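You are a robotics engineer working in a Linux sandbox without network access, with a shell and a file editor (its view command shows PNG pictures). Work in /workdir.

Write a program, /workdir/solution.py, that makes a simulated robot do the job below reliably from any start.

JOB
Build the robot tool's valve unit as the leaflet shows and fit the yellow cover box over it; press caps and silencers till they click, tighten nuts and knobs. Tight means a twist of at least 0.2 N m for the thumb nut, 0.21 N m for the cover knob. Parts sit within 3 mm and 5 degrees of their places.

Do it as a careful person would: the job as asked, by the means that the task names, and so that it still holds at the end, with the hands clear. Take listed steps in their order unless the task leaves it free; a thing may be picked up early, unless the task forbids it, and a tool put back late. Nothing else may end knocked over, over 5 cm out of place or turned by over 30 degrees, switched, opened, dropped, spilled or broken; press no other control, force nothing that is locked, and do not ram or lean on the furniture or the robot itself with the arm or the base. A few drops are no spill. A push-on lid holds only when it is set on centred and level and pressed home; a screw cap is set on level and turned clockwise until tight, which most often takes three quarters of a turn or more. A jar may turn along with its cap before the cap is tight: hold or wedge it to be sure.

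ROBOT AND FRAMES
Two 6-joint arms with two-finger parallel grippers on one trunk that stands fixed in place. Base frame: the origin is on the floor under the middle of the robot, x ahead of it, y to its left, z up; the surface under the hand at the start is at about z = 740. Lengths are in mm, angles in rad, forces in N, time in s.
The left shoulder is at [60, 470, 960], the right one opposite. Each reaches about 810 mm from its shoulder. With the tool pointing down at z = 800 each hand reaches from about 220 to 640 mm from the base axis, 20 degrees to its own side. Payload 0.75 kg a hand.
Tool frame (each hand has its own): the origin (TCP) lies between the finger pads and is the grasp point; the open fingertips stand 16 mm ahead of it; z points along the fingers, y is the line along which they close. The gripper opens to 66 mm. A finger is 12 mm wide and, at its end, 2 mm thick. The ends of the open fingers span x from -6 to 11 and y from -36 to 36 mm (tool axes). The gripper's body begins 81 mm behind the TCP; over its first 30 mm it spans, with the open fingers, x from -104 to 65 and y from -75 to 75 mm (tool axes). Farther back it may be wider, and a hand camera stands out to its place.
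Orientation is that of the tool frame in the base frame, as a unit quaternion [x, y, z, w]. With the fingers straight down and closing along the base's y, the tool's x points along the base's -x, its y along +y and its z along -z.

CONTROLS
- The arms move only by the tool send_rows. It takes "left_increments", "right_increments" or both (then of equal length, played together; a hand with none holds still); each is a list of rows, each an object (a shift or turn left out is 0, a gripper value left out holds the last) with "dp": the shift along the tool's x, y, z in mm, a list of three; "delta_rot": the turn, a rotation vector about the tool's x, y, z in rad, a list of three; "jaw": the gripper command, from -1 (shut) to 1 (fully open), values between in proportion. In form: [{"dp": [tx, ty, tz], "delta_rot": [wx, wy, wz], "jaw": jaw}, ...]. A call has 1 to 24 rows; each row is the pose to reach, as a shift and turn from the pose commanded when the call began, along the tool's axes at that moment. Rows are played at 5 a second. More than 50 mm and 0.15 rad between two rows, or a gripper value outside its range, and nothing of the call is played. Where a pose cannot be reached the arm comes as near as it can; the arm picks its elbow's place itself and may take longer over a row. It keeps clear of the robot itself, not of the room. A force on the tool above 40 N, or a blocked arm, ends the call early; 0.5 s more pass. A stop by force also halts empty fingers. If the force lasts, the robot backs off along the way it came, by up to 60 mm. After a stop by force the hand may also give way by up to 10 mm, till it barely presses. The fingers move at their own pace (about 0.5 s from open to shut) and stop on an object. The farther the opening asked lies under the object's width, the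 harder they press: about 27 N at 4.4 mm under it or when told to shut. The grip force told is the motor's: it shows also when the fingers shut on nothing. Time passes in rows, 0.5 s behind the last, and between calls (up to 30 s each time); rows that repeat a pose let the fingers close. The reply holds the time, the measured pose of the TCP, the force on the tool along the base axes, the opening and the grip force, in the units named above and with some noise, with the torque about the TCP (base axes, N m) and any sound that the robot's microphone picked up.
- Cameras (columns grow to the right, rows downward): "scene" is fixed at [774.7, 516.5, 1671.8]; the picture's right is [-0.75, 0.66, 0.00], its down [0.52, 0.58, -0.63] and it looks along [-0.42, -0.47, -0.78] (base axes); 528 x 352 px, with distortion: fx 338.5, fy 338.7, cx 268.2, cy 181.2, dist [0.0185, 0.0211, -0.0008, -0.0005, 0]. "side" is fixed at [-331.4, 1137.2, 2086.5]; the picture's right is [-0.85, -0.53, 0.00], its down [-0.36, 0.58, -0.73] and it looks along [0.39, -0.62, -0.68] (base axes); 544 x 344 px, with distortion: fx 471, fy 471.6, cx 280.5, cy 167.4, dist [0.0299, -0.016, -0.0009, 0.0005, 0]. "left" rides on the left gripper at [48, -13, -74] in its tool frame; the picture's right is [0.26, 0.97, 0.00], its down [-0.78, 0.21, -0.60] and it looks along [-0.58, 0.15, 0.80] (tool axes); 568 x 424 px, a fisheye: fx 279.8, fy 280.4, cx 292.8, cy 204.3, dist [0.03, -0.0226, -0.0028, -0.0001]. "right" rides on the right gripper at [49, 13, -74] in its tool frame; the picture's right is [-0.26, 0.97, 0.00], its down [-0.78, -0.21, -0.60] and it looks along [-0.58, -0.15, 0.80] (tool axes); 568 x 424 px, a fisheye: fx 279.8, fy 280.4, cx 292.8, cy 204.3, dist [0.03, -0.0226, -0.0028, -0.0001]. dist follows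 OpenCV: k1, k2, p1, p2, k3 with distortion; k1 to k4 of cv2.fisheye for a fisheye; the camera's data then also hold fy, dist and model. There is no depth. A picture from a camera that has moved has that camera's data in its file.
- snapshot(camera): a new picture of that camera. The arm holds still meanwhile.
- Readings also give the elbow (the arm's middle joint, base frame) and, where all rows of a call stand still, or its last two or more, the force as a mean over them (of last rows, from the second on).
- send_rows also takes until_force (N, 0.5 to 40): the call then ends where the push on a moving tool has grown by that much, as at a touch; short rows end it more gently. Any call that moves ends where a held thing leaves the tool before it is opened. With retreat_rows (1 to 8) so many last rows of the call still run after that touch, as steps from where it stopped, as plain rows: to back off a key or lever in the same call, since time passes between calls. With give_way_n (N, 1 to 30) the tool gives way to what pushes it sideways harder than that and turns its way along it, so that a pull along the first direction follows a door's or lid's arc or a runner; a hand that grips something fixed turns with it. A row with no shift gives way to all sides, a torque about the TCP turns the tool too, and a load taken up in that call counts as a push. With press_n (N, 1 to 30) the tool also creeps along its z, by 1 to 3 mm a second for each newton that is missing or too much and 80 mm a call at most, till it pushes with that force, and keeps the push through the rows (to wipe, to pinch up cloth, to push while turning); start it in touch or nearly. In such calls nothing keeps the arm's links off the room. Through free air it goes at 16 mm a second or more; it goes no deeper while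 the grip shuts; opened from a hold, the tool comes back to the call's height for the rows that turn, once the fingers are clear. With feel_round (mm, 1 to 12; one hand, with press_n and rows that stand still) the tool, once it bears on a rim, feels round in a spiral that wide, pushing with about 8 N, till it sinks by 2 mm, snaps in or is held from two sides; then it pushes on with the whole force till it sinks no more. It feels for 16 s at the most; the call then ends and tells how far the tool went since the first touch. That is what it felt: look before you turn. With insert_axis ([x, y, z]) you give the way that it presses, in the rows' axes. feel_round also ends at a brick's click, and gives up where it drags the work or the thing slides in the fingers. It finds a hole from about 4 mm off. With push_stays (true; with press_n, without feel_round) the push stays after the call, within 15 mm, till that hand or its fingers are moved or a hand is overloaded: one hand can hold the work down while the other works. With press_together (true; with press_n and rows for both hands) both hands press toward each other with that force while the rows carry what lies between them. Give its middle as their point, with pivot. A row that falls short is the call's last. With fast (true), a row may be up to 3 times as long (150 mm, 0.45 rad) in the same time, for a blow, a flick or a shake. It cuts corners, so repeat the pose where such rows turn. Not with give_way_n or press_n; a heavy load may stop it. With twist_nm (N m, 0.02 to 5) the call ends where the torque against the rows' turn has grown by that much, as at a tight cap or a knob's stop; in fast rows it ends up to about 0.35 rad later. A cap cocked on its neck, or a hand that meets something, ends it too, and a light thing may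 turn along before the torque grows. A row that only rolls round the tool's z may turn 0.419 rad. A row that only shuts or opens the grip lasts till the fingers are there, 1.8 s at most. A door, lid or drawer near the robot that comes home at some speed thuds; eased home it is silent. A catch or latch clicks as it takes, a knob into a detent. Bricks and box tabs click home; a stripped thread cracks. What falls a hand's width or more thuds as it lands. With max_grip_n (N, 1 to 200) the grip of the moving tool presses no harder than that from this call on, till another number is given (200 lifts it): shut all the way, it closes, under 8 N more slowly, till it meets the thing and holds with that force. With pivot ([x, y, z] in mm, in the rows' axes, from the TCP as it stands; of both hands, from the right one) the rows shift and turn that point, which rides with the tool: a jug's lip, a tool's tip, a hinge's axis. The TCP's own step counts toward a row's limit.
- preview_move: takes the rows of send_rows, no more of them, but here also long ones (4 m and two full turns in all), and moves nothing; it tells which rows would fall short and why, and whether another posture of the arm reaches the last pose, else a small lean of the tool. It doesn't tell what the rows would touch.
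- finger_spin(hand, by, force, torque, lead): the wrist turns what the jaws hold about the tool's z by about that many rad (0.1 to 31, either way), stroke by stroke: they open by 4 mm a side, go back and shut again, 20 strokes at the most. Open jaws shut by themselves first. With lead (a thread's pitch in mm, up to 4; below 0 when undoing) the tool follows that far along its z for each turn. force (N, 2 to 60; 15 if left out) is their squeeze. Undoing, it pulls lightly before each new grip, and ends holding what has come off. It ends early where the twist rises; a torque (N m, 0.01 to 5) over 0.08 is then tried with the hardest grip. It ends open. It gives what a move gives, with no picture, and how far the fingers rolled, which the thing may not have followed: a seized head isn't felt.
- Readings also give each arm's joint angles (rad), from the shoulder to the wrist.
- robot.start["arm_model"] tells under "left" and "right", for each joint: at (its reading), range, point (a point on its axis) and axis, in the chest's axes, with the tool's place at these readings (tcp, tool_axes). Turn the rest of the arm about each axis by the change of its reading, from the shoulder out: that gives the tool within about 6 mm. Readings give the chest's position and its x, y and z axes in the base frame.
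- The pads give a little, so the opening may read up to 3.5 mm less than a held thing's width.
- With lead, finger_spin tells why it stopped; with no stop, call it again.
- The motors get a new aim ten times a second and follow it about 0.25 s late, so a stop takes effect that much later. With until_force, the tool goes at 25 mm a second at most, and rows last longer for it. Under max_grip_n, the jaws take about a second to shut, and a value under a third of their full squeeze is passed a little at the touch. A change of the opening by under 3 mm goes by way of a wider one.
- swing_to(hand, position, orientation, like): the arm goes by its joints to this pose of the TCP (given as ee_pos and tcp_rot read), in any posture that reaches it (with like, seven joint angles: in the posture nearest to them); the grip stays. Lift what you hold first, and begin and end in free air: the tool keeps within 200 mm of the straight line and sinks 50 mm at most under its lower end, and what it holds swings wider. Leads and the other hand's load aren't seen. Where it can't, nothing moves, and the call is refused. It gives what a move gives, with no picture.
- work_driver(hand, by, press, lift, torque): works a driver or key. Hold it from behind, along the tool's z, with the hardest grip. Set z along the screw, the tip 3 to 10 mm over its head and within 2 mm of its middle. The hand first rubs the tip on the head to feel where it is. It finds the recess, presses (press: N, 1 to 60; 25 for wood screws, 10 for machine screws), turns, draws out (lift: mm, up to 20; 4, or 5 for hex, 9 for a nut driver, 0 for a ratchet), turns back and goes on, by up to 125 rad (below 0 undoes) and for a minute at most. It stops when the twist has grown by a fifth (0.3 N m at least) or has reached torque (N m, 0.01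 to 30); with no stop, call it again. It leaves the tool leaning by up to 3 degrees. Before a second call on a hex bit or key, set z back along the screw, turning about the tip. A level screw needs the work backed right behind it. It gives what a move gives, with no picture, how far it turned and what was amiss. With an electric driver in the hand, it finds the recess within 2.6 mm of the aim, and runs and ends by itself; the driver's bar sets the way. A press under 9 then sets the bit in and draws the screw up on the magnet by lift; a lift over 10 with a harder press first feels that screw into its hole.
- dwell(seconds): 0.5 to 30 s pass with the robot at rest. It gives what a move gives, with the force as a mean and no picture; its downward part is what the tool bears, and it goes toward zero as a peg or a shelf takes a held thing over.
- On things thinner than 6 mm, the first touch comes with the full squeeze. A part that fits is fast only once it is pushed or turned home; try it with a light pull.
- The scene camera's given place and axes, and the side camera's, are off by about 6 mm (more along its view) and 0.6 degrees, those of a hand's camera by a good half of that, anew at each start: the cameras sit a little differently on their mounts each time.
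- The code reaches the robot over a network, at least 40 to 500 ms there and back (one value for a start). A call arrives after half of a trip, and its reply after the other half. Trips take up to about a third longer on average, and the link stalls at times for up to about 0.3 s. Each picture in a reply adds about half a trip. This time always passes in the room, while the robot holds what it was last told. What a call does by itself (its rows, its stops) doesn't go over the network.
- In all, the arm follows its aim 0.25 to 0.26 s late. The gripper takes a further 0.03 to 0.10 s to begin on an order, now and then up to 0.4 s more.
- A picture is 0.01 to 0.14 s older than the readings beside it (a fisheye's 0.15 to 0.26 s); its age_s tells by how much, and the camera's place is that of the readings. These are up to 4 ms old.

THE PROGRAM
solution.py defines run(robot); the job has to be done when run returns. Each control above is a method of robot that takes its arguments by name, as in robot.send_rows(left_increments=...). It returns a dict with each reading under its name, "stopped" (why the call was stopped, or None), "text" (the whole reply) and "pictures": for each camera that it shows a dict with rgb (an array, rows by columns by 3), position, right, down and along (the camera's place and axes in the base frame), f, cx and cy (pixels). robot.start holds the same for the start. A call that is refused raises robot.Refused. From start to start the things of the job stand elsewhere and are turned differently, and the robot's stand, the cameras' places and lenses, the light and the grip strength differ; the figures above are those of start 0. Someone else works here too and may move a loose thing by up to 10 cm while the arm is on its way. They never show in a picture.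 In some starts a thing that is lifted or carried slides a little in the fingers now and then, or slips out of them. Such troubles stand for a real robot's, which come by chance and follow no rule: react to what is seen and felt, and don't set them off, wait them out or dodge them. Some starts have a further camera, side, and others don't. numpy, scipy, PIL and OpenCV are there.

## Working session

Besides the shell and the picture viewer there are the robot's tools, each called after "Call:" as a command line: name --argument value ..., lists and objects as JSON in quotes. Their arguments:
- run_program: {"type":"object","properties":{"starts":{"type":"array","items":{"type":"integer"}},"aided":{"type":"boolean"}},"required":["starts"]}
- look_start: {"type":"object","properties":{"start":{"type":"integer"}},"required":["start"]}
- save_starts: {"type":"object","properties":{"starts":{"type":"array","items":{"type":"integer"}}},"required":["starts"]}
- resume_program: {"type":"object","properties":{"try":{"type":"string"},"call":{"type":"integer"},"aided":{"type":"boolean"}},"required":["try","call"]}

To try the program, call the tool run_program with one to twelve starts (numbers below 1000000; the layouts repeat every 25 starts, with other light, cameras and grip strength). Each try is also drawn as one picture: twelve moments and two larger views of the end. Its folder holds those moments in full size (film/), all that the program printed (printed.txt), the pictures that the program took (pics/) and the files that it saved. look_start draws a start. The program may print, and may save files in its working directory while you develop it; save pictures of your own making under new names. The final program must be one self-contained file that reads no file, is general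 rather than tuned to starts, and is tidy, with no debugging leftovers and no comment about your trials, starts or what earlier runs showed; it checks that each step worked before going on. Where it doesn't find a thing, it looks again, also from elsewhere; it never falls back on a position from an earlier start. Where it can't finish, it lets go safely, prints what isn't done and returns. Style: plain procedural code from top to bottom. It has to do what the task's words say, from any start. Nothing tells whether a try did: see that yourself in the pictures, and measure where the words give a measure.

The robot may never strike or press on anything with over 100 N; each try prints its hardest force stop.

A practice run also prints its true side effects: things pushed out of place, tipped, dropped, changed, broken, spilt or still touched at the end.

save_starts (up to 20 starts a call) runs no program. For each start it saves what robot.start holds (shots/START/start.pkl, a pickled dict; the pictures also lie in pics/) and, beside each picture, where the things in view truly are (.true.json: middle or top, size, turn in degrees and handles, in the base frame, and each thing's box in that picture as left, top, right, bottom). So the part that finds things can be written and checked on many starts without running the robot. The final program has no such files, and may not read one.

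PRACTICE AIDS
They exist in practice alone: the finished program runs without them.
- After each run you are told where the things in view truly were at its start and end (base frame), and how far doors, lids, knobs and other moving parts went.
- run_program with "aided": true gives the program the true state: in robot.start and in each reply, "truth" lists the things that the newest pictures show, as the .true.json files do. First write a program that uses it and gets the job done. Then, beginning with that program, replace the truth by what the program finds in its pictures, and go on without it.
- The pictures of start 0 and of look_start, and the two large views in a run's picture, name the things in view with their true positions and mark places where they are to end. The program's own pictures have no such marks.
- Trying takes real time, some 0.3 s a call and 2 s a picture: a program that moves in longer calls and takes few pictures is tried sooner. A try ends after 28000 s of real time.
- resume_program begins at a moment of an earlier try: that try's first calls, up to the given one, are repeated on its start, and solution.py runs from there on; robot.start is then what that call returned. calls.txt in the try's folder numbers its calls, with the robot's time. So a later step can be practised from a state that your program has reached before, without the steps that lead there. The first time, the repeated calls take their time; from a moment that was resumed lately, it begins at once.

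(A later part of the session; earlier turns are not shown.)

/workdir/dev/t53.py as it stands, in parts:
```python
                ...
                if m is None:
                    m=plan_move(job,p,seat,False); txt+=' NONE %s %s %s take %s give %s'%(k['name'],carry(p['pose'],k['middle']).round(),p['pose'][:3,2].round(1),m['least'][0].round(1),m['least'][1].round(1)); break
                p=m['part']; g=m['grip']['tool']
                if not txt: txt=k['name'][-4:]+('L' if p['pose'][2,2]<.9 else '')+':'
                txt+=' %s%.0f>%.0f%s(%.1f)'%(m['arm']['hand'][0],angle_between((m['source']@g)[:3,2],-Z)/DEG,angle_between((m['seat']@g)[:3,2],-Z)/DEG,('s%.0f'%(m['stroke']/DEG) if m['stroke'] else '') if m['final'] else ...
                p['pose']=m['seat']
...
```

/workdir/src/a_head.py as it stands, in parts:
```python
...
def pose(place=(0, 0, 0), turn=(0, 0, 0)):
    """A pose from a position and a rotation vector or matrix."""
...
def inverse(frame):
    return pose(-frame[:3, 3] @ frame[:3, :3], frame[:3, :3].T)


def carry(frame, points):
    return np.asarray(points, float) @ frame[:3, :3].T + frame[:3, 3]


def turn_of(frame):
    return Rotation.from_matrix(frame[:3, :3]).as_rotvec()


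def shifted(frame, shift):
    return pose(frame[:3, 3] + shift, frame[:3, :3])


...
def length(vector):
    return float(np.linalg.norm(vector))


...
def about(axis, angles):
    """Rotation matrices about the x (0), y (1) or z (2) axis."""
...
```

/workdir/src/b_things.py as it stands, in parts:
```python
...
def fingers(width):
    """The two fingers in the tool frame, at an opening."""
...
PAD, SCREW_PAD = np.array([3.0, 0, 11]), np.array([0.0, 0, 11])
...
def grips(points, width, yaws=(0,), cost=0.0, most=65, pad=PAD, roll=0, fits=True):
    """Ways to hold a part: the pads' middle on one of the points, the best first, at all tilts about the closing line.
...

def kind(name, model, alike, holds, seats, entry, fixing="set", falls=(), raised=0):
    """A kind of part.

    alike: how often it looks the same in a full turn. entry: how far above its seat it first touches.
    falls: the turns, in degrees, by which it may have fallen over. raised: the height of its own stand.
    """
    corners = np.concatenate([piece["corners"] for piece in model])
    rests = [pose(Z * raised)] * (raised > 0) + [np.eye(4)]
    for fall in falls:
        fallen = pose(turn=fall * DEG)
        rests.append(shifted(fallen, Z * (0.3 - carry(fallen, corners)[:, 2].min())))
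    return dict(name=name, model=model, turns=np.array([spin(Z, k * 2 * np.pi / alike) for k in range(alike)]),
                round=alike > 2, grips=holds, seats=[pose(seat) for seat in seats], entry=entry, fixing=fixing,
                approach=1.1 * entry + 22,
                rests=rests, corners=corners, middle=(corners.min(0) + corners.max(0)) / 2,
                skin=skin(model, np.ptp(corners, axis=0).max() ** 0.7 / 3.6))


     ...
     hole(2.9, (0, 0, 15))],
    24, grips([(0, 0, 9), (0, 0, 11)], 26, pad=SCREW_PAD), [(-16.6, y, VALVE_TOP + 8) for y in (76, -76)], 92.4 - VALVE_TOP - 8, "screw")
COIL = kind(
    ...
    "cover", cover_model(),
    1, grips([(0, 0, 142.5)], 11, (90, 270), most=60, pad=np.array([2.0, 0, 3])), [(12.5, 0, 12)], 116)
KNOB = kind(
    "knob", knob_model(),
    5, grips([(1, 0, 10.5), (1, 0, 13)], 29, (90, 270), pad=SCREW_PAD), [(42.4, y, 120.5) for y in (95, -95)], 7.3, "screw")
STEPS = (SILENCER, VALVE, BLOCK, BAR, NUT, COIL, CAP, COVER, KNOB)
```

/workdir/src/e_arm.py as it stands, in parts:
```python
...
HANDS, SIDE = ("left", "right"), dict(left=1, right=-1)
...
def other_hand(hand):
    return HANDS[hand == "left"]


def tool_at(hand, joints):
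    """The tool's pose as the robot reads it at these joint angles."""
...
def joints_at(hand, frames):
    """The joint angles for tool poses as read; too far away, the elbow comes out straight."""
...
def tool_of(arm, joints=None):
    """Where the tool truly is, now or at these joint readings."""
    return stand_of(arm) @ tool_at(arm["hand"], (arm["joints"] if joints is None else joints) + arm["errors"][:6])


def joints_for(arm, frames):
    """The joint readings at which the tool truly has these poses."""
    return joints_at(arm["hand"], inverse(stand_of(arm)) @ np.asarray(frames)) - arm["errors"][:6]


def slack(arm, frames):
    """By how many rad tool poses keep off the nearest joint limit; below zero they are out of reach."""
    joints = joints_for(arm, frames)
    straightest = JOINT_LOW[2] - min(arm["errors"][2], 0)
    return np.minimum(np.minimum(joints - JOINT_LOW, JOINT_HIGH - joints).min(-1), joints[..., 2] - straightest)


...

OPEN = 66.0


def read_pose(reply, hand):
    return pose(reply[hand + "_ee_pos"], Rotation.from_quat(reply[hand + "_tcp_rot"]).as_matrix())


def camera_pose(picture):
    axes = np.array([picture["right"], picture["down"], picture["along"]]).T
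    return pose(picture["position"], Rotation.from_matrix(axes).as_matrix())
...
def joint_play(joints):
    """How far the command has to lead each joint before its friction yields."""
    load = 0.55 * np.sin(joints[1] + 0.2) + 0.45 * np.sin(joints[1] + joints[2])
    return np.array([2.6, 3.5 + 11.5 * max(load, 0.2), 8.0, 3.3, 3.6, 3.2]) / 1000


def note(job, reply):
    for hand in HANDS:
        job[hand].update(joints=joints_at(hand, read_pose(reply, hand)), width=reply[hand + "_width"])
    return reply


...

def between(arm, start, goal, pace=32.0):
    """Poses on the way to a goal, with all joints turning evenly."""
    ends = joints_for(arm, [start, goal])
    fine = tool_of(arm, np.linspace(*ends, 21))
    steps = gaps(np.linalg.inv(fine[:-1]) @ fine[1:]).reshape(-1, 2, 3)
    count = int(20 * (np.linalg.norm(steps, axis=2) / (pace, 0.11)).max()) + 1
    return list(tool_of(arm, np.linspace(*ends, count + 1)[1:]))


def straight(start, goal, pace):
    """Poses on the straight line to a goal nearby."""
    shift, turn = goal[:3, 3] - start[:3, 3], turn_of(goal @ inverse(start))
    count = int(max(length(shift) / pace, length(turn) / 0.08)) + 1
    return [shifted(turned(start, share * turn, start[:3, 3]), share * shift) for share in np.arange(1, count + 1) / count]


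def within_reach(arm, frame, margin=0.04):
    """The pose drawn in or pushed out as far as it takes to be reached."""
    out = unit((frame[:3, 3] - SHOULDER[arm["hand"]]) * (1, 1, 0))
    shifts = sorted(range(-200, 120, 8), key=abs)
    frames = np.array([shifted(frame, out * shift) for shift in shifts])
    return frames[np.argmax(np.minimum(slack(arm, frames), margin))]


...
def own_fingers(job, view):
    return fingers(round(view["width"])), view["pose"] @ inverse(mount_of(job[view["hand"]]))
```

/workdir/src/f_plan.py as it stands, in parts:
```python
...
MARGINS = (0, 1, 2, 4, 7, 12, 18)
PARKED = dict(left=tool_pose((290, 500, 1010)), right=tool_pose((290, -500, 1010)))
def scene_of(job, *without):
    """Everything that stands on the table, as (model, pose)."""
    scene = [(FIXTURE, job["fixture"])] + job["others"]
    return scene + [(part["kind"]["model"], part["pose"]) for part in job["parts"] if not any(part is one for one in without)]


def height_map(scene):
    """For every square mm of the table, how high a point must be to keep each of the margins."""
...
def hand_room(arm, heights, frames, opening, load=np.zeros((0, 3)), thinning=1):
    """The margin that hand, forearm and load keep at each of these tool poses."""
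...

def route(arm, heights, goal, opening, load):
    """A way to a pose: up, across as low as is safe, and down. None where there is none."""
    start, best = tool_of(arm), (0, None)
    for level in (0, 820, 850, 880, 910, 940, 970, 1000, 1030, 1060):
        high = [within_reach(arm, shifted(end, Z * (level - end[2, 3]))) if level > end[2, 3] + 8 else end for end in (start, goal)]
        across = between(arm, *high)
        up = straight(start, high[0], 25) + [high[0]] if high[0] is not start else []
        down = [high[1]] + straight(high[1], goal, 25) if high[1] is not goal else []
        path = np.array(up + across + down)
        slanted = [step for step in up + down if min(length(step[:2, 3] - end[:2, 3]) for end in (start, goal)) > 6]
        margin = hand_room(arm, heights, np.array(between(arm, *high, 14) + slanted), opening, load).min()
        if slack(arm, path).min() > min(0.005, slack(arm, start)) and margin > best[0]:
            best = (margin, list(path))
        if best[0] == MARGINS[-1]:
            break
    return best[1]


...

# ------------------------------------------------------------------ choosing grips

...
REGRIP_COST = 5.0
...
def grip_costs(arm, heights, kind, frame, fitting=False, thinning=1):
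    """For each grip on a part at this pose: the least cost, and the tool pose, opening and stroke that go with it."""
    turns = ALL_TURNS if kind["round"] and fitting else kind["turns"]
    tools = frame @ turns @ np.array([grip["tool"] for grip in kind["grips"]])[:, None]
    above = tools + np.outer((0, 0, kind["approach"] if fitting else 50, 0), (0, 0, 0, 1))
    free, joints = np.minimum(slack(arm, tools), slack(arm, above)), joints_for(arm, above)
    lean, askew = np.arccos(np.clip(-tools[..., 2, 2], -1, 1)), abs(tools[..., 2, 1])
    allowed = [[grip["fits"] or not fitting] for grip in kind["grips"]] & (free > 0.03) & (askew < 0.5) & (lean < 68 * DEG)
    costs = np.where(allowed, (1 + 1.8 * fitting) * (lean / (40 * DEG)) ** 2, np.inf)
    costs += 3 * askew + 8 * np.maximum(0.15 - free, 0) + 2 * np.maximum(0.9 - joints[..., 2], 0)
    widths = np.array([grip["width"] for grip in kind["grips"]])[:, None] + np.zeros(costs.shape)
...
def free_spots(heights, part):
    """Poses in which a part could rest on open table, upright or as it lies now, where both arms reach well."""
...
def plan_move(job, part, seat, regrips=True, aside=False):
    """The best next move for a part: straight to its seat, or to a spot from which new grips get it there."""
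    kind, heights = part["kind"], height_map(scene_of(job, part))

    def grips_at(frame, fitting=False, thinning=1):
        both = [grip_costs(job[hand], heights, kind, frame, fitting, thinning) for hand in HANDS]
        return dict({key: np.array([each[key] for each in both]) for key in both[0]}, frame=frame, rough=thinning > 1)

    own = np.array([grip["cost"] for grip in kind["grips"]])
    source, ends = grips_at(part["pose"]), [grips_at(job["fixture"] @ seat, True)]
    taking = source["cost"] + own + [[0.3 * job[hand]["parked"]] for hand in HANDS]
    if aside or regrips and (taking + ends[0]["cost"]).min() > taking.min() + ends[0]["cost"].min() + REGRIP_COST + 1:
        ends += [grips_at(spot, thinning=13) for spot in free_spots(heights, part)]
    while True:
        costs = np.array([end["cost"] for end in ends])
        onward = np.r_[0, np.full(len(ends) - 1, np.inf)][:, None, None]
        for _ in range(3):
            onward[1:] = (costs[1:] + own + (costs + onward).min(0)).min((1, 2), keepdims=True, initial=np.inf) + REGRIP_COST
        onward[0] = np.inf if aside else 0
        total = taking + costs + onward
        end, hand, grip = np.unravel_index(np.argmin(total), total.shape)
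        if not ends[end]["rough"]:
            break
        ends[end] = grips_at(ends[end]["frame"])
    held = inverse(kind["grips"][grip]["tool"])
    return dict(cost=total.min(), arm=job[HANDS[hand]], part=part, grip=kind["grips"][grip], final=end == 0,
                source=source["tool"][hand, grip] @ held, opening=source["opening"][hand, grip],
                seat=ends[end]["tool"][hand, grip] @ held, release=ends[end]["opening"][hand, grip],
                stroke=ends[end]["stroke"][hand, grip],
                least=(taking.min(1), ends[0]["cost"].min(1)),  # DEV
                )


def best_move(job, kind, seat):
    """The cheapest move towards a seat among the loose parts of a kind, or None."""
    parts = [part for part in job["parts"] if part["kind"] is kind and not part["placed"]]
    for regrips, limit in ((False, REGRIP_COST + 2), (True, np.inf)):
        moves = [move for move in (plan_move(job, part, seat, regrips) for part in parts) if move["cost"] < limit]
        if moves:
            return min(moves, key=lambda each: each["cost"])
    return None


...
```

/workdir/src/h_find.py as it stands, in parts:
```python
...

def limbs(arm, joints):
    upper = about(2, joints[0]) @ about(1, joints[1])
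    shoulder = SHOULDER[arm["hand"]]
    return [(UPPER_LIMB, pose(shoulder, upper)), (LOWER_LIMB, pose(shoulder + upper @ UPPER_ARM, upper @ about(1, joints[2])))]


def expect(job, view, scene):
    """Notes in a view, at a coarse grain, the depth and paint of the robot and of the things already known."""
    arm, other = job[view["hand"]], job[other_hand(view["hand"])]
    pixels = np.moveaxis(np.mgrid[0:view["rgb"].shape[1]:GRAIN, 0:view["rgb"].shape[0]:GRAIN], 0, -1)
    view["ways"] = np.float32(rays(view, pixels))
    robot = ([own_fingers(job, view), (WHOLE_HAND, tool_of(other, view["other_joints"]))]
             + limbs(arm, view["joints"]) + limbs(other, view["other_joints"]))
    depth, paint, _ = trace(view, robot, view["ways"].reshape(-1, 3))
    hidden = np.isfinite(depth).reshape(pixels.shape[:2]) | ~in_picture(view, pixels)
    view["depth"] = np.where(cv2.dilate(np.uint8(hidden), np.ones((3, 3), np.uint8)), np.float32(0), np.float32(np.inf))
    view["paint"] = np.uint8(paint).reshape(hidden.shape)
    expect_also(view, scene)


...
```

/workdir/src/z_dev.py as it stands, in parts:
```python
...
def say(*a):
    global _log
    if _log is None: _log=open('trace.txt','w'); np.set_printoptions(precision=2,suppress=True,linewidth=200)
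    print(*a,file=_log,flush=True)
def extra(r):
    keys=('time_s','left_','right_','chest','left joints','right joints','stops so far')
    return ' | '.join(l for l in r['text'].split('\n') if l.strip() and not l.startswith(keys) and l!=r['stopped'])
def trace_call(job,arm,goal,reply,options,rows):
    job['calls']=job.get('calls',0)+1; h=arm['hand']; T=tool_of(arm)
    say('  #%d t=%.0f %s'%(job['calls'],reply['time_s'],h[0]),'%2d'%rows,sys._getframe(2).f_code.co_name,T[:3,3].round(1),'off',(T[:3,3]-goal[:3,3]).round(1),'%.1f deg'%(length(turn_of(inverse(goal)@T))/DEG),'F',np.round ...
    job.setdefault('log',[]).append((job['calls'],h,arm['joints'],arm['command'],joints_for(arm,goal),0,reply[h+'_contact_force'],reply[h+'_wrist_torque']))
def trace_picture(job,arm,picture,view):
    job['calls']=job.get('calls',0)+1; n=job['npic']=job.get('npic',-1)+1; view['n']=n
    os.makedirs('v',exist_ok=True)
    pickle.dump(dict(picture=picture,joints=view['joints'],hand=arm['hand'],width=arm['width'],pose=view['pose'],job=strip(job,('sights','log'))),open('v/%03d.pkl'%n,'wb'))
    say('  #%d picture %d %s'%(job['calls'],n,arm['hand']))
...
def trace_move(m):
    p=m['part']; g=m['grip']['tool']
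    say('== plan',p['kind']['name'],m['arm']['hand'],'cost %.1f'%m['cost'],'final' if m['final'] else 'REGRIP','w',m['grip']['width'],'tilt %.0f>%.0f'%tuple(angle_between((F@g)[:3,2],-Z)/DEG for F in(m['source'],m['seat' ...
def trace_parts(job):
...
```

```bash
cd /workdir; sed -n '/CHECKPOINT 46/,/CHECKPOINT 63/p;/CHECKPOINT 117/,/CHECKPOINT 156/p;/CHECKPOINT 287/,/CHECKPOINT 306/p' runs/012_start0/trace.txt | cut -c1-330
```

```text
CHECKPOINT 46 cpu 32 real 191
== plan silencer left cost 0.7 final w 15 tilt 8>8 [313. 346. 740.] [434. -18. 778.] 31.0 25.0
  #47 t=114 r 16 travel [ 288.3 -496.4 1007.8] off [-1.7  3.6 -2.2] 1.6 deg F [9. 0. 4.] w 65.9 g 0.1   
  #48 t=116 l 10 travel [313.9 343.3 814.4] off [-0.2 -2.5  3.1] 0.3 deg F [3. 0. 6.] w 65.7 g 0.0   
  #49 picture 22 left
   fit silencer 0.91 33 [-1.24  0.22 -0.08 -0.04 -0.01  0.  ] [0.43 0.21 0.89 0.37 0.39 0.06]
   support 3.15 1755.0
  #50 t=118 l  2 go [313.3 346.  799.5] off [ 0.4 -0.   0.3] 0.5 deg F [ 2. -1.  5.] w 30.9 g 0.0   
  #51 t=119 l  4 lower [311.8 345.  775.3] off [-1.1 -1.   0.1] 0.5 deg F [ 2. -1.  6.] w 30.9 g 0.0   
  #52 t=121 l  4 pick [314.6 344.3 775.3] off [ 1.7 -1.7  0.1] 0.6 deg F [-6.  4.  3.] w 14.0 g 27.3   
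  #53 t=122 l  3 go [313.8 345.3 804.2] off [ 0.9 -0.7 -1. ] 0.5 deg F [-1.  0. -9.] w 14.0 g 27.1   
  #54 t=128 l 24 travel [433.2 -16.2 884.3] off [-3.   4.8 36.9] 1.3 deg F [ 2. -3.  5.] w 14.0 g 26.8   
  #55 t=129 l  3 travel [435.9 -19.6 840.7] off [-0.3  1.4 -6.7] 1.4 deg F [-2.  4.  3.] w 14.0 g 27.4   
  #56 t=130 l  2 aim_at_seat [439.5 -17.8 833.2] off [ 3.3  3.1 -1.2] 0.3 deg F [ 21. -26.  -2.] w 14.0 g 27.0   
  #57 picture 23 left
   fit silencer 0.17 7 [-0.02 -0.05  0.02 -0.16  0.25  0.02] [0.76 0.35 1.04 1.03 2.7  1.2 ]
   fit silencer 0.71 28 [-2.45  0.49 -0.72 -0.35 -0.88  0.12] [0.96 0.35 1.76 1.38 3.55 1.98]
   fixture 0.85 357 [-0.05  0.38 -0.09 -0.08  0.07  0.01] [0.22 0.18 0.18 0.09 0.09 0.06]
  #58 t=131 l  1 go [436.8 -19.5 831.6] off [ 2.3 -0.5  3.3] 0.3 deg F [-9. 12.  2.] w 14.0 g 27.0   
  #59 t=132 l  1 go [435.1 -19.3 827.3] off [ 0.6 -0.3  1. ] 0.1 deg F [ 14. -19.  -2.] w 14.0 g 26.7   
  #60 t=134 l  6 lower [434.6 -18.8 813.4] off [0.1 0.2 4.1] 0.3 deg F [  7. -11.  11.] w 14.0 g 27.5   heard: snap
   left [0.08 0.24 1.13]
  #61 t=136 l  3 let_go [434.7 -18.8 812.4] off [ 0.1 -0.  -1. ] 0.2 deg F [  9. -10.  -1.] w 24.9 g 0.1   
  #62 t=137 l  4 let_go [434.3 -18.3 846.3] off [-0.5  0.5 -2. ] 0.2 deg F [ 2. -1. -7.] w 24.9 g 0.1   
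  #63 picture 24 left
   fixture 0.77 427 [-0.46  0.27 -0.05 -0.09 -0.04  0.06] [0.22 0.18 0.17 0.08 0.08 0.05]
   fit silencer 0.91 31 [-0.05  0.05  0.38 -0.17 -0.25 -0.03] [0.56 0.61 1.64 1.43 1.43 2.98]
CHECKPOINT 63 cpu 37 real 268
CHECKPOINT 117 cpu 47 real 470
== plan valve right cost 8.5 REGRIP w 54 tilt 24>24 [546. -10. 740.] [ 300. -260.  740.] 66.0 64.0
  #118 t=238 l 24 travel [ 283.7  495.9 1002. ] off [-6.3 -4.1 -8. ] 0.9 deg F [7. 1. 5.] w 64.1 g 0.1   
  #119 t=238 l  1 travel [ 283.2  495.8 1001.5] off [-6.8 -4.2 -8.5] 0.9 deg F [8. 1. 3.] w 64.1 g 0.1   
  #120 t=244 r 24 travel [539.5  -5.8 846.6] off [-5.5  5.9  4.6] 1.0 deg F [-20. -18.   0.] w 65.9 g 0.1   
  #121 t=245 r  2 travel [539.7  -5.6 838.3] off [-5.2  6.1 -3.7] 0.9 deg F [5. 5. 4.] w 65.9 g 0.1   
  #122 picture 34 right
   fit valve 0.95 137 [-1.32 -0.59  0.03 -0.01 -0.06  0.11] [0.27 0.17 0.51 0.25 0.32 0.42]
   support 2.15 7731.0
  #123 t=247 r  2 go [546.5 -17.3 827.3] off [ 2.8 -4.9 -2.7] 0.7 deg F [25. 22. -4.] w 65.9 g 0.1   
  #124 t=248 r  1 go [542.8 -11.7 826.7] off [-0.8  0.6 -1.3] 0.2 deg F [25. 22. -4.] w 65.9 g 0.1   
  #125 t=250 r  7 lower [544.9 -12.4 779.3] off [ 1.3 -0.1  1. ] 0.3 deg F [2. 2. 4.] w 65.9 g 0.1   
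  #126 t=251 r  4 pick [544.8 -12.5 779.2] off [ 1.2 -0.2  0.9] 0.3 deg F [15. 13.  3.] w 53.4 g 27.1   
  #127 t=252 r  3 go [544.3 -13.6 804.9] off [ 0.6 -1.3 -3.4] 0.1 deg F [ 7.  6. -8.] w 53.4 g 27.1   
  #128 t=258 r 24 travel [ 296.9 -262.5  891.8] off [-3.1 -1.4 88.6] 0.9 deg F [2. 1. 6.] w 53.4 g 27.2   
  #129 t=260 r  5 travel [ 300.1 -262.3  806.3] off [ 0.1 -1.1  3.1] 0.8 deg F [3. 0. 4.] w 53.4 g 27.1   
  #130 picture 35 right
   fit valve 0.95 153 [ 0.55  1.07 -0.48  0.1  -0.04  0.09] [0.11 0.09 0.24 0.41 0.34 0.32]
  #131 t=261 r  2 go [ 302.2 -259.9  788.8] off [1.1 0.6 0.8] 0.4 deg F [-7. -5.  4.] w 53.4 g 26.6   
  #132 t=263 r  4 lower [ 301.3 -259.3  779.3] off [0.2 1.1 2.8] 0.3 deg F [-1. -2. 12.] w 53.4 g 26.7   
  #133 t=264 r  3 let_go [ 300.9 -259.4  778.6] off [-0.4 -0.  -0.7] 0.2 deg F [ 1.  0. -3.] w 64.2 g 0.1   
  #134 t=266 r  7 let_go [ 300.8 -261.   841.1] off [-0.1 -1.7 -0.4] 0.6 deg F [-1. -1. -9.] w 64.2 g 0.0   
== plan valve right cost 0.9 final w 54 tilt 0>0 [ 300. -260.  740.] [383. -98. 780.] 66.0 64.0
  #135 t=270 r 12 travel [ 300.2 -257.3  841.3] off [ 0.2 -0.3 -0.8] 0.2 deg F [2. 1. 5.] w 64.2 g 0.1   
  #136 picture 36 right
   fit valve 0.90 102 [ 2.2   2.11  0.08 -0.14  0.02  0.02] [0.14 0.26 0.61 0.34 0.35 0.64]
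   support 2.54 5346.0
  #137 t=271 r  2 go [ 300.8 -255.2  829.6] off [-1.4 -0.3 -0.6] 0.3 deg F [-1.  0.  4.] w 64.2 g 0.1   
  #138 t=274 r  8 lower [ 302.3 -253.9  778.9] off [0.1 1.  0.9] 0.3 deg F [2. 2. 5.] w 64.2 g 0.1   
  #139 t=275 r  4 pick [ 302.4 -254.4  778.4] off [0.2 0.5 0.4] 0.3 deg F [8. 7. 1.] w 53.4 g 26.8   
  #140 t=276 r  3 go [ 301.6 -255.2  807.9] off [-0.6 -0.3 -0.1] 0.2 deg F [-2. -1. -9.] w 53.4 g 27.0   
  #141 t=281 r 18 travel [383.3 -94.5 848.2] off [-0.1 -0.3 -2.2] 0.3 deg F [3. 2. 3.] w 53.4 g 27.1   
  #142 t=282 r  3 aim_at_seat [382.7 -95.4 836.5] off [-0.6 -1.2 -0.9] 0.3 deg F [2. 2. 4.] w 53.4 g 27.0   
  #143 picture 37 right
   fit valve 0.72 111 [ 0.31  0.9  -0.05 -0.01  0.37  0.17] [0.15 0.12 0.26 0.37 0.38 0.35]
   fixture 0.75 418 [ 0.18 -0.69 -0.39  0.08  0.09  0.04] [0.25 0.14 0.2  0.07 0.08 0.06]
  #144 t=283 r  1 go [384.5 -95.1 832.4] off [ 0.2 -0.6  0.3] 0.4 deg F [3. 2. 3.] w 53.4 g 26.3   
  #145 t=285 r  5 lower [386.5 -92.4 825.7] off [ 2.2  2.2 10.7] 0.8 deg F [ 3.  3. 19.] w 53.5 g 27.4   
   left [2.24 2.16 7.73]
  #146 t=302 r  6 seat_part [385.5 -92.5 825.7] off [0. 0. 0.] 0.0 deg F [ 0.  7. 10.] w 53.4 g 26.8 {'feel_round': 4, 'press': 8}  the right tool went since the first touch: [-0.8, -0.1, 0.1]
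   left [1.28 2.06 7.69]
  #147 t=303 r  3 aim_at_seat [ 392.1 -107.6  837.2] off [  7.8 -13.6  -0.2] 1.5 deg F [-1. -0. -9.] w 53.4 g 27.1   
  #148 picture 38 right
   fit valve 0.80 106 [ 0.39  0.88 -0.49 -0.24  2.34  0.3 ] [0.15 0.13 0.26 0.34 0.39 0.34]
   fixture 0.74 386 [ 0.32 -0.66 -0.28  0.09  0.09  0.08] [0.26 0.14 0.2  0.07 0.08 0.06]
  #149 t=305 r  2 go [385.7 -97.4 830.6] off [ 1.4 -2.6 -1.2] 0.6 deg F [13. 14. -6.] w 53.4 g 26.9   
  #150 t=306 r  1 go [384.5 -95.7 830.5] off [ 0.3 -0.9  0.6] 0.1 deg F [12. 13. -4.] w 53.4 g 26.6   
  #151 t=306 r  1 go [385.  -94.9 830.3] off [ 0.8 -0.1  1.5] 0.4 deg F [-4. -5.  1.] w 53.4 g 26.9   
  #152 t=307 r  1 go [384.2 -94.  830.1] off [-0.1  0.8  2.3] 0.3 deg F [-8. -8. -0.] w 53.4 g 27.5   
  #153 t=309 r  5 lower [382.8 -95.2 818. ] off [-1.5 -0.4  3.1] 0.3 deg F [ 1.  2. 10.] w 53.4 g 26.8   
   left [-1.51 -0.41  0.14]
  #154 t=310 r  3 let_go [383.2 -95.7 816.8] off [ 0.4 -0.5 -1.2] 0.0 deg F [ 7.  7. -4.] w 64.7 g 0.0   
  #155 t=312 r  7 let_go [383.9 -94.9 879.9] off [ 0.7  0.8 -0.6] 0.3 deg F [-0. -1. -7.] w 64.7 g 0.0   
  #156 picture 39 right
   fixture 0.77 531 [ 0.13 -0.61 -0.11  0.07  0.06  0.05] [0.36 0.22 0.23 0.08 0.09 0.06]
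   fit valve 0.91 106 [ 0.27 -0.19 -0.1  -0.46  0.12  0.08] [0.17 0.25 0.69 0.47 0.67 0.51]
CHECKPOINT 156 cpu 52 real 612
CHECKPOINT 287 cpu 90 real 1278
== plan cap right cost 1.2 final w 18 tilt 0>0 [ 222. -119.  740.] [397.  -2. 840.] 34.0 28.0
  #288 t=808 r 24 travel [ 258.1 -100.4  916.2] off [ 39.2  18.1 120.2] 37.1 deg F [ 7. 13. -1.] w 65.9 g 0.1   
  #289 t=811 r 13 travel [ 217.7 -120.7  798.7] off [-1.2 -2.2  2.7] 0.4 deg F [1. 2. 4.] w 65.9 g 0.1   
  #290 picture 61 right
   fit cap 0.81 17 [ 0.35  0.03  0.11 -0.   -0.    0.  ] [0.47 0.38 1.13 0.4  0.4  0.06]
   support 3.07 1242.0
  #291 t=812 r  2 go [ 217.4 -122.   782.2] off [-1.8 -3.5 -1.9] 0.8 deg F [-2. -5.  4.] w 33.8 g 0.0   
  #292 t=813 r  1 go [ 221.2 -116.1  783.8] off [2.  2.4 1.7] 0.4 deg F [-4. -7.  4.] w 33.8 g 0.0   
  #293 t=814 r  1 go [ 219.6 -116.8  781.8] off [0.4 1.7 0.7] 0.5 deg F [1. 1. 4.] w 33.8 g 0.1   
  #294 t=815 r  1 go [ 218.7 -117.5  780.5] off [-0.5  1.   0.4] 0.1 deg F [1. 2. 4.] w 33.8 g 0.1   
  #295 t=816 r  3 lower [ 220.  -118.6  761.6] off [ 0.8 -0.1  0.5] 0.3 deg F [2. 4. 5.] w 33.8 g 0.1   
  #296 t=818 r  4 pick [ 220.5 -118.4  761.9] off [1.3 0.1 0.8] 0.4 deg F [-4. -9.  3.] w 16.5 g 26.8   
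  #297 t=819 r  3 go [ 219.  -119.4  791.9] off [-0.1 -0.9  0.7] 0.3 deg F [ 2.  3. -8.] w 16.5 g 26.7   
  #298 t=824 r 24 travel [397.8   2.1 885.9] off [ 0.4  2.3 -7.9] 0.7 deg F [-15. -22.  -3.] w 16.5 g 27.0   
  #299 t=826 r  2 aim_at_seat [396.3  -0.6 878.1] off [-1.1 -0.4 -2.7] 0.3 deg F [19. 26.  1.] w 16.5 g 28.1   
  #300 picture 62 right
   fit cap 0.20 3 [-0.21 -0.05 -0.15  0.02 -0.25  0.  ] [0.74 0.45 1.07 1.18 2.9  1.2 ]
   fit cap 0.78 13 [-2.12  0.4  -0.36 -0.05  0.75 -0.05] [1.4  0.53 1.72 1.92 7.94 2.  ]
   fixture 0.72 301 [-0.28 -0.6  -0.36  0.11  0.05  0.05] [0.4  0.56 0.25 0.15 0.12 0.08]
  #301 t=827 r  1 go [395.8  -2.6 874.3] off [-0.5  0.2 -0.8] 0.3 deg F [19. 26.  0.] w 16.5 g 27.1   
  #302 t=828 r  5 lower [395.6  -2.9 861.5] off [-0.7 -0.1  3.4] 0.2 deg F [-4. -4.  6.] w 16.5 g 26.6   
   left [-0.68 -0.09  0.36]
  #303 t=830 r  6 seat_part [396.3   3.6 860.7] off [0. 0. 0.] 0.0 deg F [ 2.  2. 20.] w 16.6 g 27.1 {'press': 20}  heard: snap
   left [ 0.04  6.36 -0.36]
  #304 t=832 r  3 let_go [394.8  -0.4 862.4] off [-1.4 -3.9  1.7] 1.8 deg F [-5. -6. -3.] w 27.6 g 0.0   
  #305 t=833 r  4 let_go [397.3   0.4 915.9] off [ 2.4  0.8 18.5] 0.2 deg F [-16. -22.  -4.] w 27.6 g 0.0   
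  #306 picture 63 right
   fixture 0.73 393 [ 0.14 -0.73 -0.27  0.12  0.05  0.07] [0.44 0.64 0.29 0.15 0.11 0.08]
   fit cap 0.87 16 [-0.09 -0.35  0.91 -0.26  0.21 -0.05] [0.65 0.67 2.34 2.77 2.77 2.99]
CHECKPOINT 306 cpu 101 real 1343
```

```bash
cd /workdir; cp -r src src_v2; python - <<'E'
p='src/e_arm.py'; s=open(p).read()
a=s.index("OPEN = 66.0"); b=s.index("def read_pose")
s=s[:a]+'''OPEN = 66.0
STIFFNESS = np.array([250e3, 250e3, 250e3, 80e3, 80e3, 80e3])  # N mm per rad


class Slipped(Exception):
    """The part has left the fingers."""


'''+s[b:]
a=s.index("def note(job"); b=s.index("def between")
s=s[:a]+'''def joint_give(arm, joints, push):
    """How far the command has to lead each joint for the tool to carry its load and push down with a force."""
    levers = (tool_at(arm["hand"], joints) - tool_at(arm["hand"], joints + 1e-4 * np.eye(6)))[:, 2, 3] / 1e-4
    return (push - (arm["held"]["kind"]["weight"] if arm["held"] else 0)) * levers / STIFFNESS


def send(job, arm, steps, **options):
    """Plays rows with one hand and notes where the arms have got to."""
    rows = [dict(dp=step[:3, 3].tolist(), delta_rot=turn_of(step).tolist(), jaw=2 * arm["opening"] / OPEN - 1) for step in steps]
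    reply = job["robot"].send_rows(**{arm["hand"] + "_increments": rows}, **options)
    for hand in HANDS:
        job[hand].update(joints=joints_at(hand, read_pose(reply, hand)), width=reply[hand + "_width"])
    trace_call(job, arm, reply, options, len(rows))  # DEV
    if reply["stopped"]:
        arm.update(command=arm["joints"], unsure=20.0)
    if arm["held"] and arm["opening"] == 0 and arm["width"] < arm["held"]["width"] - 4.5:
        raise Slipped
    return reply


def set_fingers(job, arm, opening):
    arm["opening"] = opening
    send(job, arm, [np.eye(4)])


def play(job, arm, path, opening=None, push=None, **options):
    """Sends the tool along true poses, leading each joint by its play so that it keeps to them.

    push: with how many N it bears down, at all poses or at each. Without it the tool is taken to end in
    free air, and where the joints come to rest there tells how far they sag under the command.
    """
    hand, start, goals = arm["hand"], arm["joints"], joints_for(arm, path)
    arm["opening"] = arm["opening"] if opening is None else opening
    arm["goal"] = path[-1]  # DEV
    last, side, commands = start + joint_give(arm, start, 0), np.zeros(6), [arm["command"]]
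    for joints, force in zip(goals, np.broadcast_to(0 if push is None else push, len(path))):
        bent = joints + joint_give(arm, joints, force)
        side, last = np.clip(side + (bent - last) / 0.001, -1, 1), bent
        aim = bent + side * joint_play(joints)
        step = inverse(tool_at(hand, commands[-1])) @ tool_at(hand, aim)
        count = int(max(length(step[:3, 3]) / 45, length(turn_of(step)) / (0.4 if options.get("fast") else 0.135))) + 1
        commands += list(np.linspace(commands[-1], aim, count + 1)[1:])
    text = ""
    for first in range(0, len(commands) - 1, 24):
        some = np.array(commands[first:first + 25])
        arm["command"] = some[-1]
        reply = send(job, arm, inverse(tool_at(hand, some[0])) @ tool_at(hand, some[1:]), **options)
        text += reply["text"]
        if reply["stopped"]:
            return dict(reply, text=text)
    arm["unsure"] += 0.12 + (length(goals[-1] - start) / 0.2) ** 2
    if push is None:
        arm["unsure"] /= 1 + arm["unsure"]
        arm["command"] = arm["command"] - arm["unsure"] * np.clip(goals[-1] - arm["joints"], -0.06, 0.06) * (abs(side) > 0.9)
    return dict(reply, text=text)


'''+s[b:]
open(p,'w').write(s)

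p='src/z_dev.py'; s=open(p).read()
a=s.index("def trace_call"); b=s.index("def trace_picture")
s=s[:a]+'''def trace_call(job,arm,reply,options,rows):
    job['calls']=job.get('calls',0)+1; h=arm['hand']; T=tool_of(arm); goal=arm.get('goal',T)
    names=[sys._getframe(k).f_code.co_name for k in (4,3,2)]
    say('  #%d t=%.0f %s'%(job['calls'],reply['time_s'],h[0]),'%2d'%rows,'/'.join(n for n in names if n not in('play','go'))[-24:],T[:3,3].round(1),'off',(T[:3,3]-goal[:3,3]).round(1),'%.1f deg'%(length(turn_of(inverse(goal)@T))/DEG),'F',np.round(reply[h+'_contact_force']),'Tz',reply[h+'_wrist_torque'][2],'w',reply[h+'_width'],'g',reply[h+'_finger_force'],options or '',reply['stopped'] or '',extra(reply))
    job.setdefault('log',[]).append((job['calls'],h,arm['joints'],arm['command'],joints_for(arm,goal),0,reply[h+'_contact_force'],reply[h+'_wrist_torque']))
'''+s[b:]
open(p,'w').write(s)

p='src/b_things.py'; s=open(p).read()
s=s.replace('fixing="set", falls=(), raised=0):','fixing="set", falls=(), raised=0, weight=0):')
s=s.replace('raised: the height of its own stand.\n','raised: the height of its own stand.\n    weight: in N, where it is enough to bend the arm.\n')
s=s.replace("approach=1.1 * entry + 22,","approach=1.1 * entry + 22, weight=weight,")
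s=s.replace("[(12.5, 0, 12)], 116)","[(12.5, 0, 12)], 116, weight=5)")
s=s.replace('''def kind(name''','''def askew_grips(height, width):
    """Grips with the closing line aslant, for a round part that no level grip gets at."""
    return [grip for roll in (-22, -12, 12, 22) for grip in grips([(0, 0, height)], width, cost=1, most=50, roll=roll, fits=False)]


def kind(name''')
s=s.replace("grips([(0, 0, 9), (0, 0, 11)], 26, pad=SCREW_PAD), [","grips([(0, 0, 9), (0, 0, 11)], 26, pad=SCREW_PAD) + askew_grips(11, 26),\n    [")
s=s.replace("grips([(1, 0, 10.5), (1, 0, 13)], 29, (90, 270), pad=SCREW_PAD), [","grips([(0, 0, 10.5), (0, 0, 13)], 29, pad=SCREW_PAD) + askew_grips(14, 29),\n    [")
open(p,'w').write(s)
E
grep -n "knob" src/b_things.py | head; python - <<'E'
exec(open('/workdir/dev/vis_head.py').read())
c=KNOB['model'][0]['corners'][:,:2]
for a in range(0,73,6):
    d=np.array([np.cos(a*DEG),np.sin(a*DEG)]); p=c@d; print(a,round(p.max()-p.min(),2),round((p.max()+p.min())/2,2))
E
```

```text
44:def knob_model():
153:    "knob", knob_model(),
0 28.35 0.94
6 29.09 0.66
12 29.57 0.33
18 29.74 -0.0
24 29.57 -0.33
30 29.09 -0.66
36 28.35 -0.94
42 29.09 -0.66
48 29.57 -0.33
54 29.74 0.0
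60 29.57 0.33
66 29.09 0.66
72 28.35 0.94
```

```bash
cd /workdir; python - <<'E'
p='src/f_plan.py'; s=open(p).read()
s=s.replace('turns = ALL_TURNS if kind["round"] and fitting else kind["turns"]','turns = ALL_TURNS if kind["round"] else kind["turns"]')
a=s.index("def route"); b=s.index("# ------------------------------------------------------------------ choosing grips")
s=s[:a]+'''def route(arm, heights, goal, lowest=0):
    """A way to a pose: up, across as low as is safe, and down. None where there is none."""
    held, opening, load = arm["held"], OPEN, np.zeros((0, 3))
    if held:
        opening, load = arm["width"], carry(held["in_hand"], np.concatenate([held["kind"]["skin"]["points"], held["kind"]["corners"]]))
        load = np.concatenate([load, load - 0.15 * np.ptp(held["kind"]["corners"][:, 2]) * held["in_hand"][:3, 2]])
    start, best = tool_of(arm), (0, None)
    for level in range(max(lowest, 790), 1100, 30):
        high = [within_reach(arm, shifted(end, Z * (level - end[2, 3]))) if level > end[2, 3] + 8 else end for end in (start, goal)]
        across = between(arm, *high)
        up = straight(start, high[0], 25) + [high[0]] if high[0] is not start else []
        down = [high[1]] + straight(high[1], goal, 25) if high[1] is not goal else []
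        path = np.array(up + across + down)
        slanted = [step for step in up + down if min(length(step[:2, 3] - end[:2, 3]) for end in (start, goal)) > 6]
        margin = hand_room(arm, heights, np.array(between(arm, *high, 14) + slanted), opening, load).min()
        if slack(arm, path).min() > min(0.005, slack(arm, start)) and margin > best[0]:
            best = (margin, list(path))
        if best[0] == MARGINS[-1]:
            break
    return best[1]


def whole_arm(arm, joints):
    upper, shoulder = about(2, joints[0]) @ about(1, joints[1]), SHOULDER[arm["hand"]]
    return [(UPPER_LIMB, pose(shoulder, upper)), (LOWER_LIMB, pose(shoulder + upper @ UPPER_ARM, upper @ about(1, joints[2]))),
            (WHOLE_HAND, tool_of(arm, joints))]


def heights_for(job, arm):
    """The height map of all that an arm has to keep clear of, the other arm too."""
    other = job[other_hand(arm["hand"])]
    return height_map(scene_of(job, arm["held"]) + ([] if other["parked"] else whole_arm(other, other["joints"])))


def travel(job, arm, goal, opening=None):
    """Takes the tool to a pose over the top of everything, the other arm out of the way; returns whether it got there."""
    other = job[other_hand(arm["hand"])]
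    if not other["parked"] and goal is not PARKED[arm["hand"]] and not other["held"]:
        travel(job, other, PARKED[other["hand"]])
    heights = heights_for(job, arm)
    for lowest in (0, 0, 970, 1030):
        path = route(arm, heights, goal, lowest)
        if path is None:
            say("no route", goal[:3, 3])  # DEV
            return False
        arm["parked"] = False
        if not play(job, arm, path + path[-1:], opening)["stopped"] and length(tool_of(arm)[:3, 3] - goal[:3, 3]) < 25:
            arm["parked"] = goal is PARKED[arm["hand"]]
            return True
    return False


'''+s[b:]
a=s.index('    kind, heights = part["kind"], height_map(scene_of(job, part))\n\n    def grips_at'); b=s.index("def best_move")
s=s[:a]+'''    kind, heights = part["kind"], height_map(scene_of(job, part))
    holding = np.array([[job[hand]["held"] is part] for hand in HANDS])
    if holding.any():
        kind = dict(kind, grips=kind["grips"] + [dict(tool=inverse(part["in_hand"]), width=part["width"], cost=0.0, fits=True)])

    def grips_at(frame, fitting=False, thinning=1):
        both = [grip_costs(job[hand], heights, kind, frame, fitting, thinning) for hand in HANDS]
        return dict({key: np.array([each[key] for each in both]) for key in both[0]}, frame=frame, rough=thinning > 1)

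    own = np.array([grip["cost"] for grip in kind["grips"]])
    source, ends = grips_at(part["pose"]), [grips_at(job["fixture"] @ seat, True)]
    taking = source["cost"] + own + [[0.3 * job[hand]["parked"]] for hand in HANDS]
    if holding.any():
        taking = np.where(holding & (np.arange(len(own)) == len(own) - 1), 0, np.inf)
    if aside or regrips and (taking + ends[0]["cost"]).min() > taking.min() + ends[0]["cost"].min() + REGRIP_COST + 1:
        ends += [grips_at(spot, thinning=13) for spot in free_spots(heights, part)]
    while True:
        costs = np.array([end["cost"] for end in ends])
        onward = np.r_[0, np.full(len(ends) - 1, np.inf)][:, None, None]
        for _ in range(3):
            onward[1:] = (costs[1:] + own + (costs + onward).min(0)).min((1, 2), keepdims=True, initial=np.inf) + REGRIP_COST
        onward[0] = np.inf if aside else 0
        total = taking + costs + onward
        end, hand, grip = np.unravel_index(np.argmin(total), total.shape)
        if not ends[end]["rough"]:
            break
        ends[end] = grips_at(ends[end]["frame"])
    held = part["in_hand"] if holding.any() else inverse(source["tool"][hand, grip]) @ part["pose"]
    return dict(cost=total.min(), arm=job[HANDS[hand]], part=part, grip=inverse(held), width=kind["grips"][grip]["width"],
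                final=end == 0, opening=source["opening"][hand, grip], seat=ends[end]["tool"][hand, grip] @ held,
                release=ends[end]["opening"][hand, grip], stroke=ends[end]["stroke"][hand, grip],
                least=(taking.min(1), ends[0]["cost"].min(1)),  # DEV
                )


'''+s[b:]
open(p,'w').write(s)

p='src/h_find.py'; s=open(p).read()
a=s.index("def limbs"); b=s.index("def expect(")
s=s[:a]+s[b:]
s=s.replace('''    robot = ([own_fingers(job, view), (WHOLE_HAND, tool_of(other, view["other_joints"]))]
             + limbs(arm, view["joints"]) + limbs(other, view["other_joints"]))
''','''    robot = [own_fingers(job, view)] + whole_arm(arm, view["joints"])[:2] + whole_arm(other, view["other_joints"])
''')
open(p,'w').write(s)

p='src/z_dev.py'; s=open(p).read()
s=s.replace("g=m['grip']['tool']","g=m['grip']").replace("m['grip']['width']","m['width']").replace("m['source']","p['pose']").replace("m['opening'],m['release'])","m['opening'],m['release'],'stroke %.0f'%(m['stroke']/DEG))")
open(p,'w').write(s)
p='dev/t53.py'; s=open(p).read()
s=s.replace("g=m['grip']['tool']","g=m['grip']").replace("m['source']","p['pose']")
open(p,'w').write(s)
E
(ONLY=knob,nut timeout 560 python dev/t53.py 0 3 8 9 10 > tmp/p1.txt 2>&1 & ONLY=knob,nut timeout 560 python dev/t53.py  12 13 14 15 18 > tmp/p2.txt 2>&1; wait); cat tmp/p1.txt tmp/p2.txt
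```

```text
layout 0 [383. -50.]
    nut: l0>0s315(1.8) |  nut: r0>0s300(1.8) | knob: r24>24s90(7.5) | knob: r8>8s315(2.0) 12s
layout 3 [428.   0.]
    nut: l16>16s315(3.3) |  nut: r24>24s210(5.8) | knob: l30>30s180(6.8) | knob: r0>0s300(2.4) 8s
layout 8 [431. -51.]
    nut: r16>16s120(5.7) |  nut: r0>0s315(1.7) | ASIDE [553.   1.]>[474.  44.](inf) | ASIDE [610.   3.]>[240. -60.](19.3) | knob: l16>16s120(5.1) | knob: r0>0s300(1.8) 16s
layout 9 [ 437. -101.]
    nut: r0>0s285(2.1) |  nut: r0>0s315(1.7) | knob: r24>24s105(6.9) | knob: r32>32@250,-49(12.7) r0>0s300(1.8) 15s
layout 10 [430.   1.]
    nut: l0>0s300(1.7) |  nut: r0>0s300(2.2) | ASIDE [590. -30.]>[ 240. -190.](9.8) | knob: r8>8@240,-60(7.4) l0>0s315(1.9) | knob: r0>0s300(2.0) 18s
layout 12 [428. 103.]
    nut: l0>0s315(1.7) |  nut: l0>0s315(1.9) | ASIDE [388. -50.]>[240. -60.](8.1) | knob: l0>0s315(1.7) | knob: r24>24s90(7.1) 13s
layout 13 [482. 103.]
    nut: l16>16s315(3.1) |  nut: r24>24s90(7.6) | ASIDE [649.  56.]>[524. 198.](inf) | knob: l0>0s300(2.0) | knob: r35>35s90(9.0) 8s
layout 14 [430.   1.]
    nut: l0>0s300(2.0) |  nut: r0>0s300(1.8) | ASIDE [599.  28.]>[360. 200.](11.1) | knob: l0>0s300(2.5) | knob: r24>24s180(4.8) 9s
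layout 15 [434. -49.]
    nut: r16>16s105(5.8) |  nut: r16>16s330(3.1) | knob: r30>30s75(9.8) | knob: r8>8s270(4.4) 13s
layout 18 [444. 104.]
    nut: l0>0s315(1.7) |  nut: l0>0s300(2.2) | ASIDE [670.  61.]>[ 260. -110.](17.0) | knob: l16>16s315(2.8) | knob: l30>30s105(7.8) 14s
```

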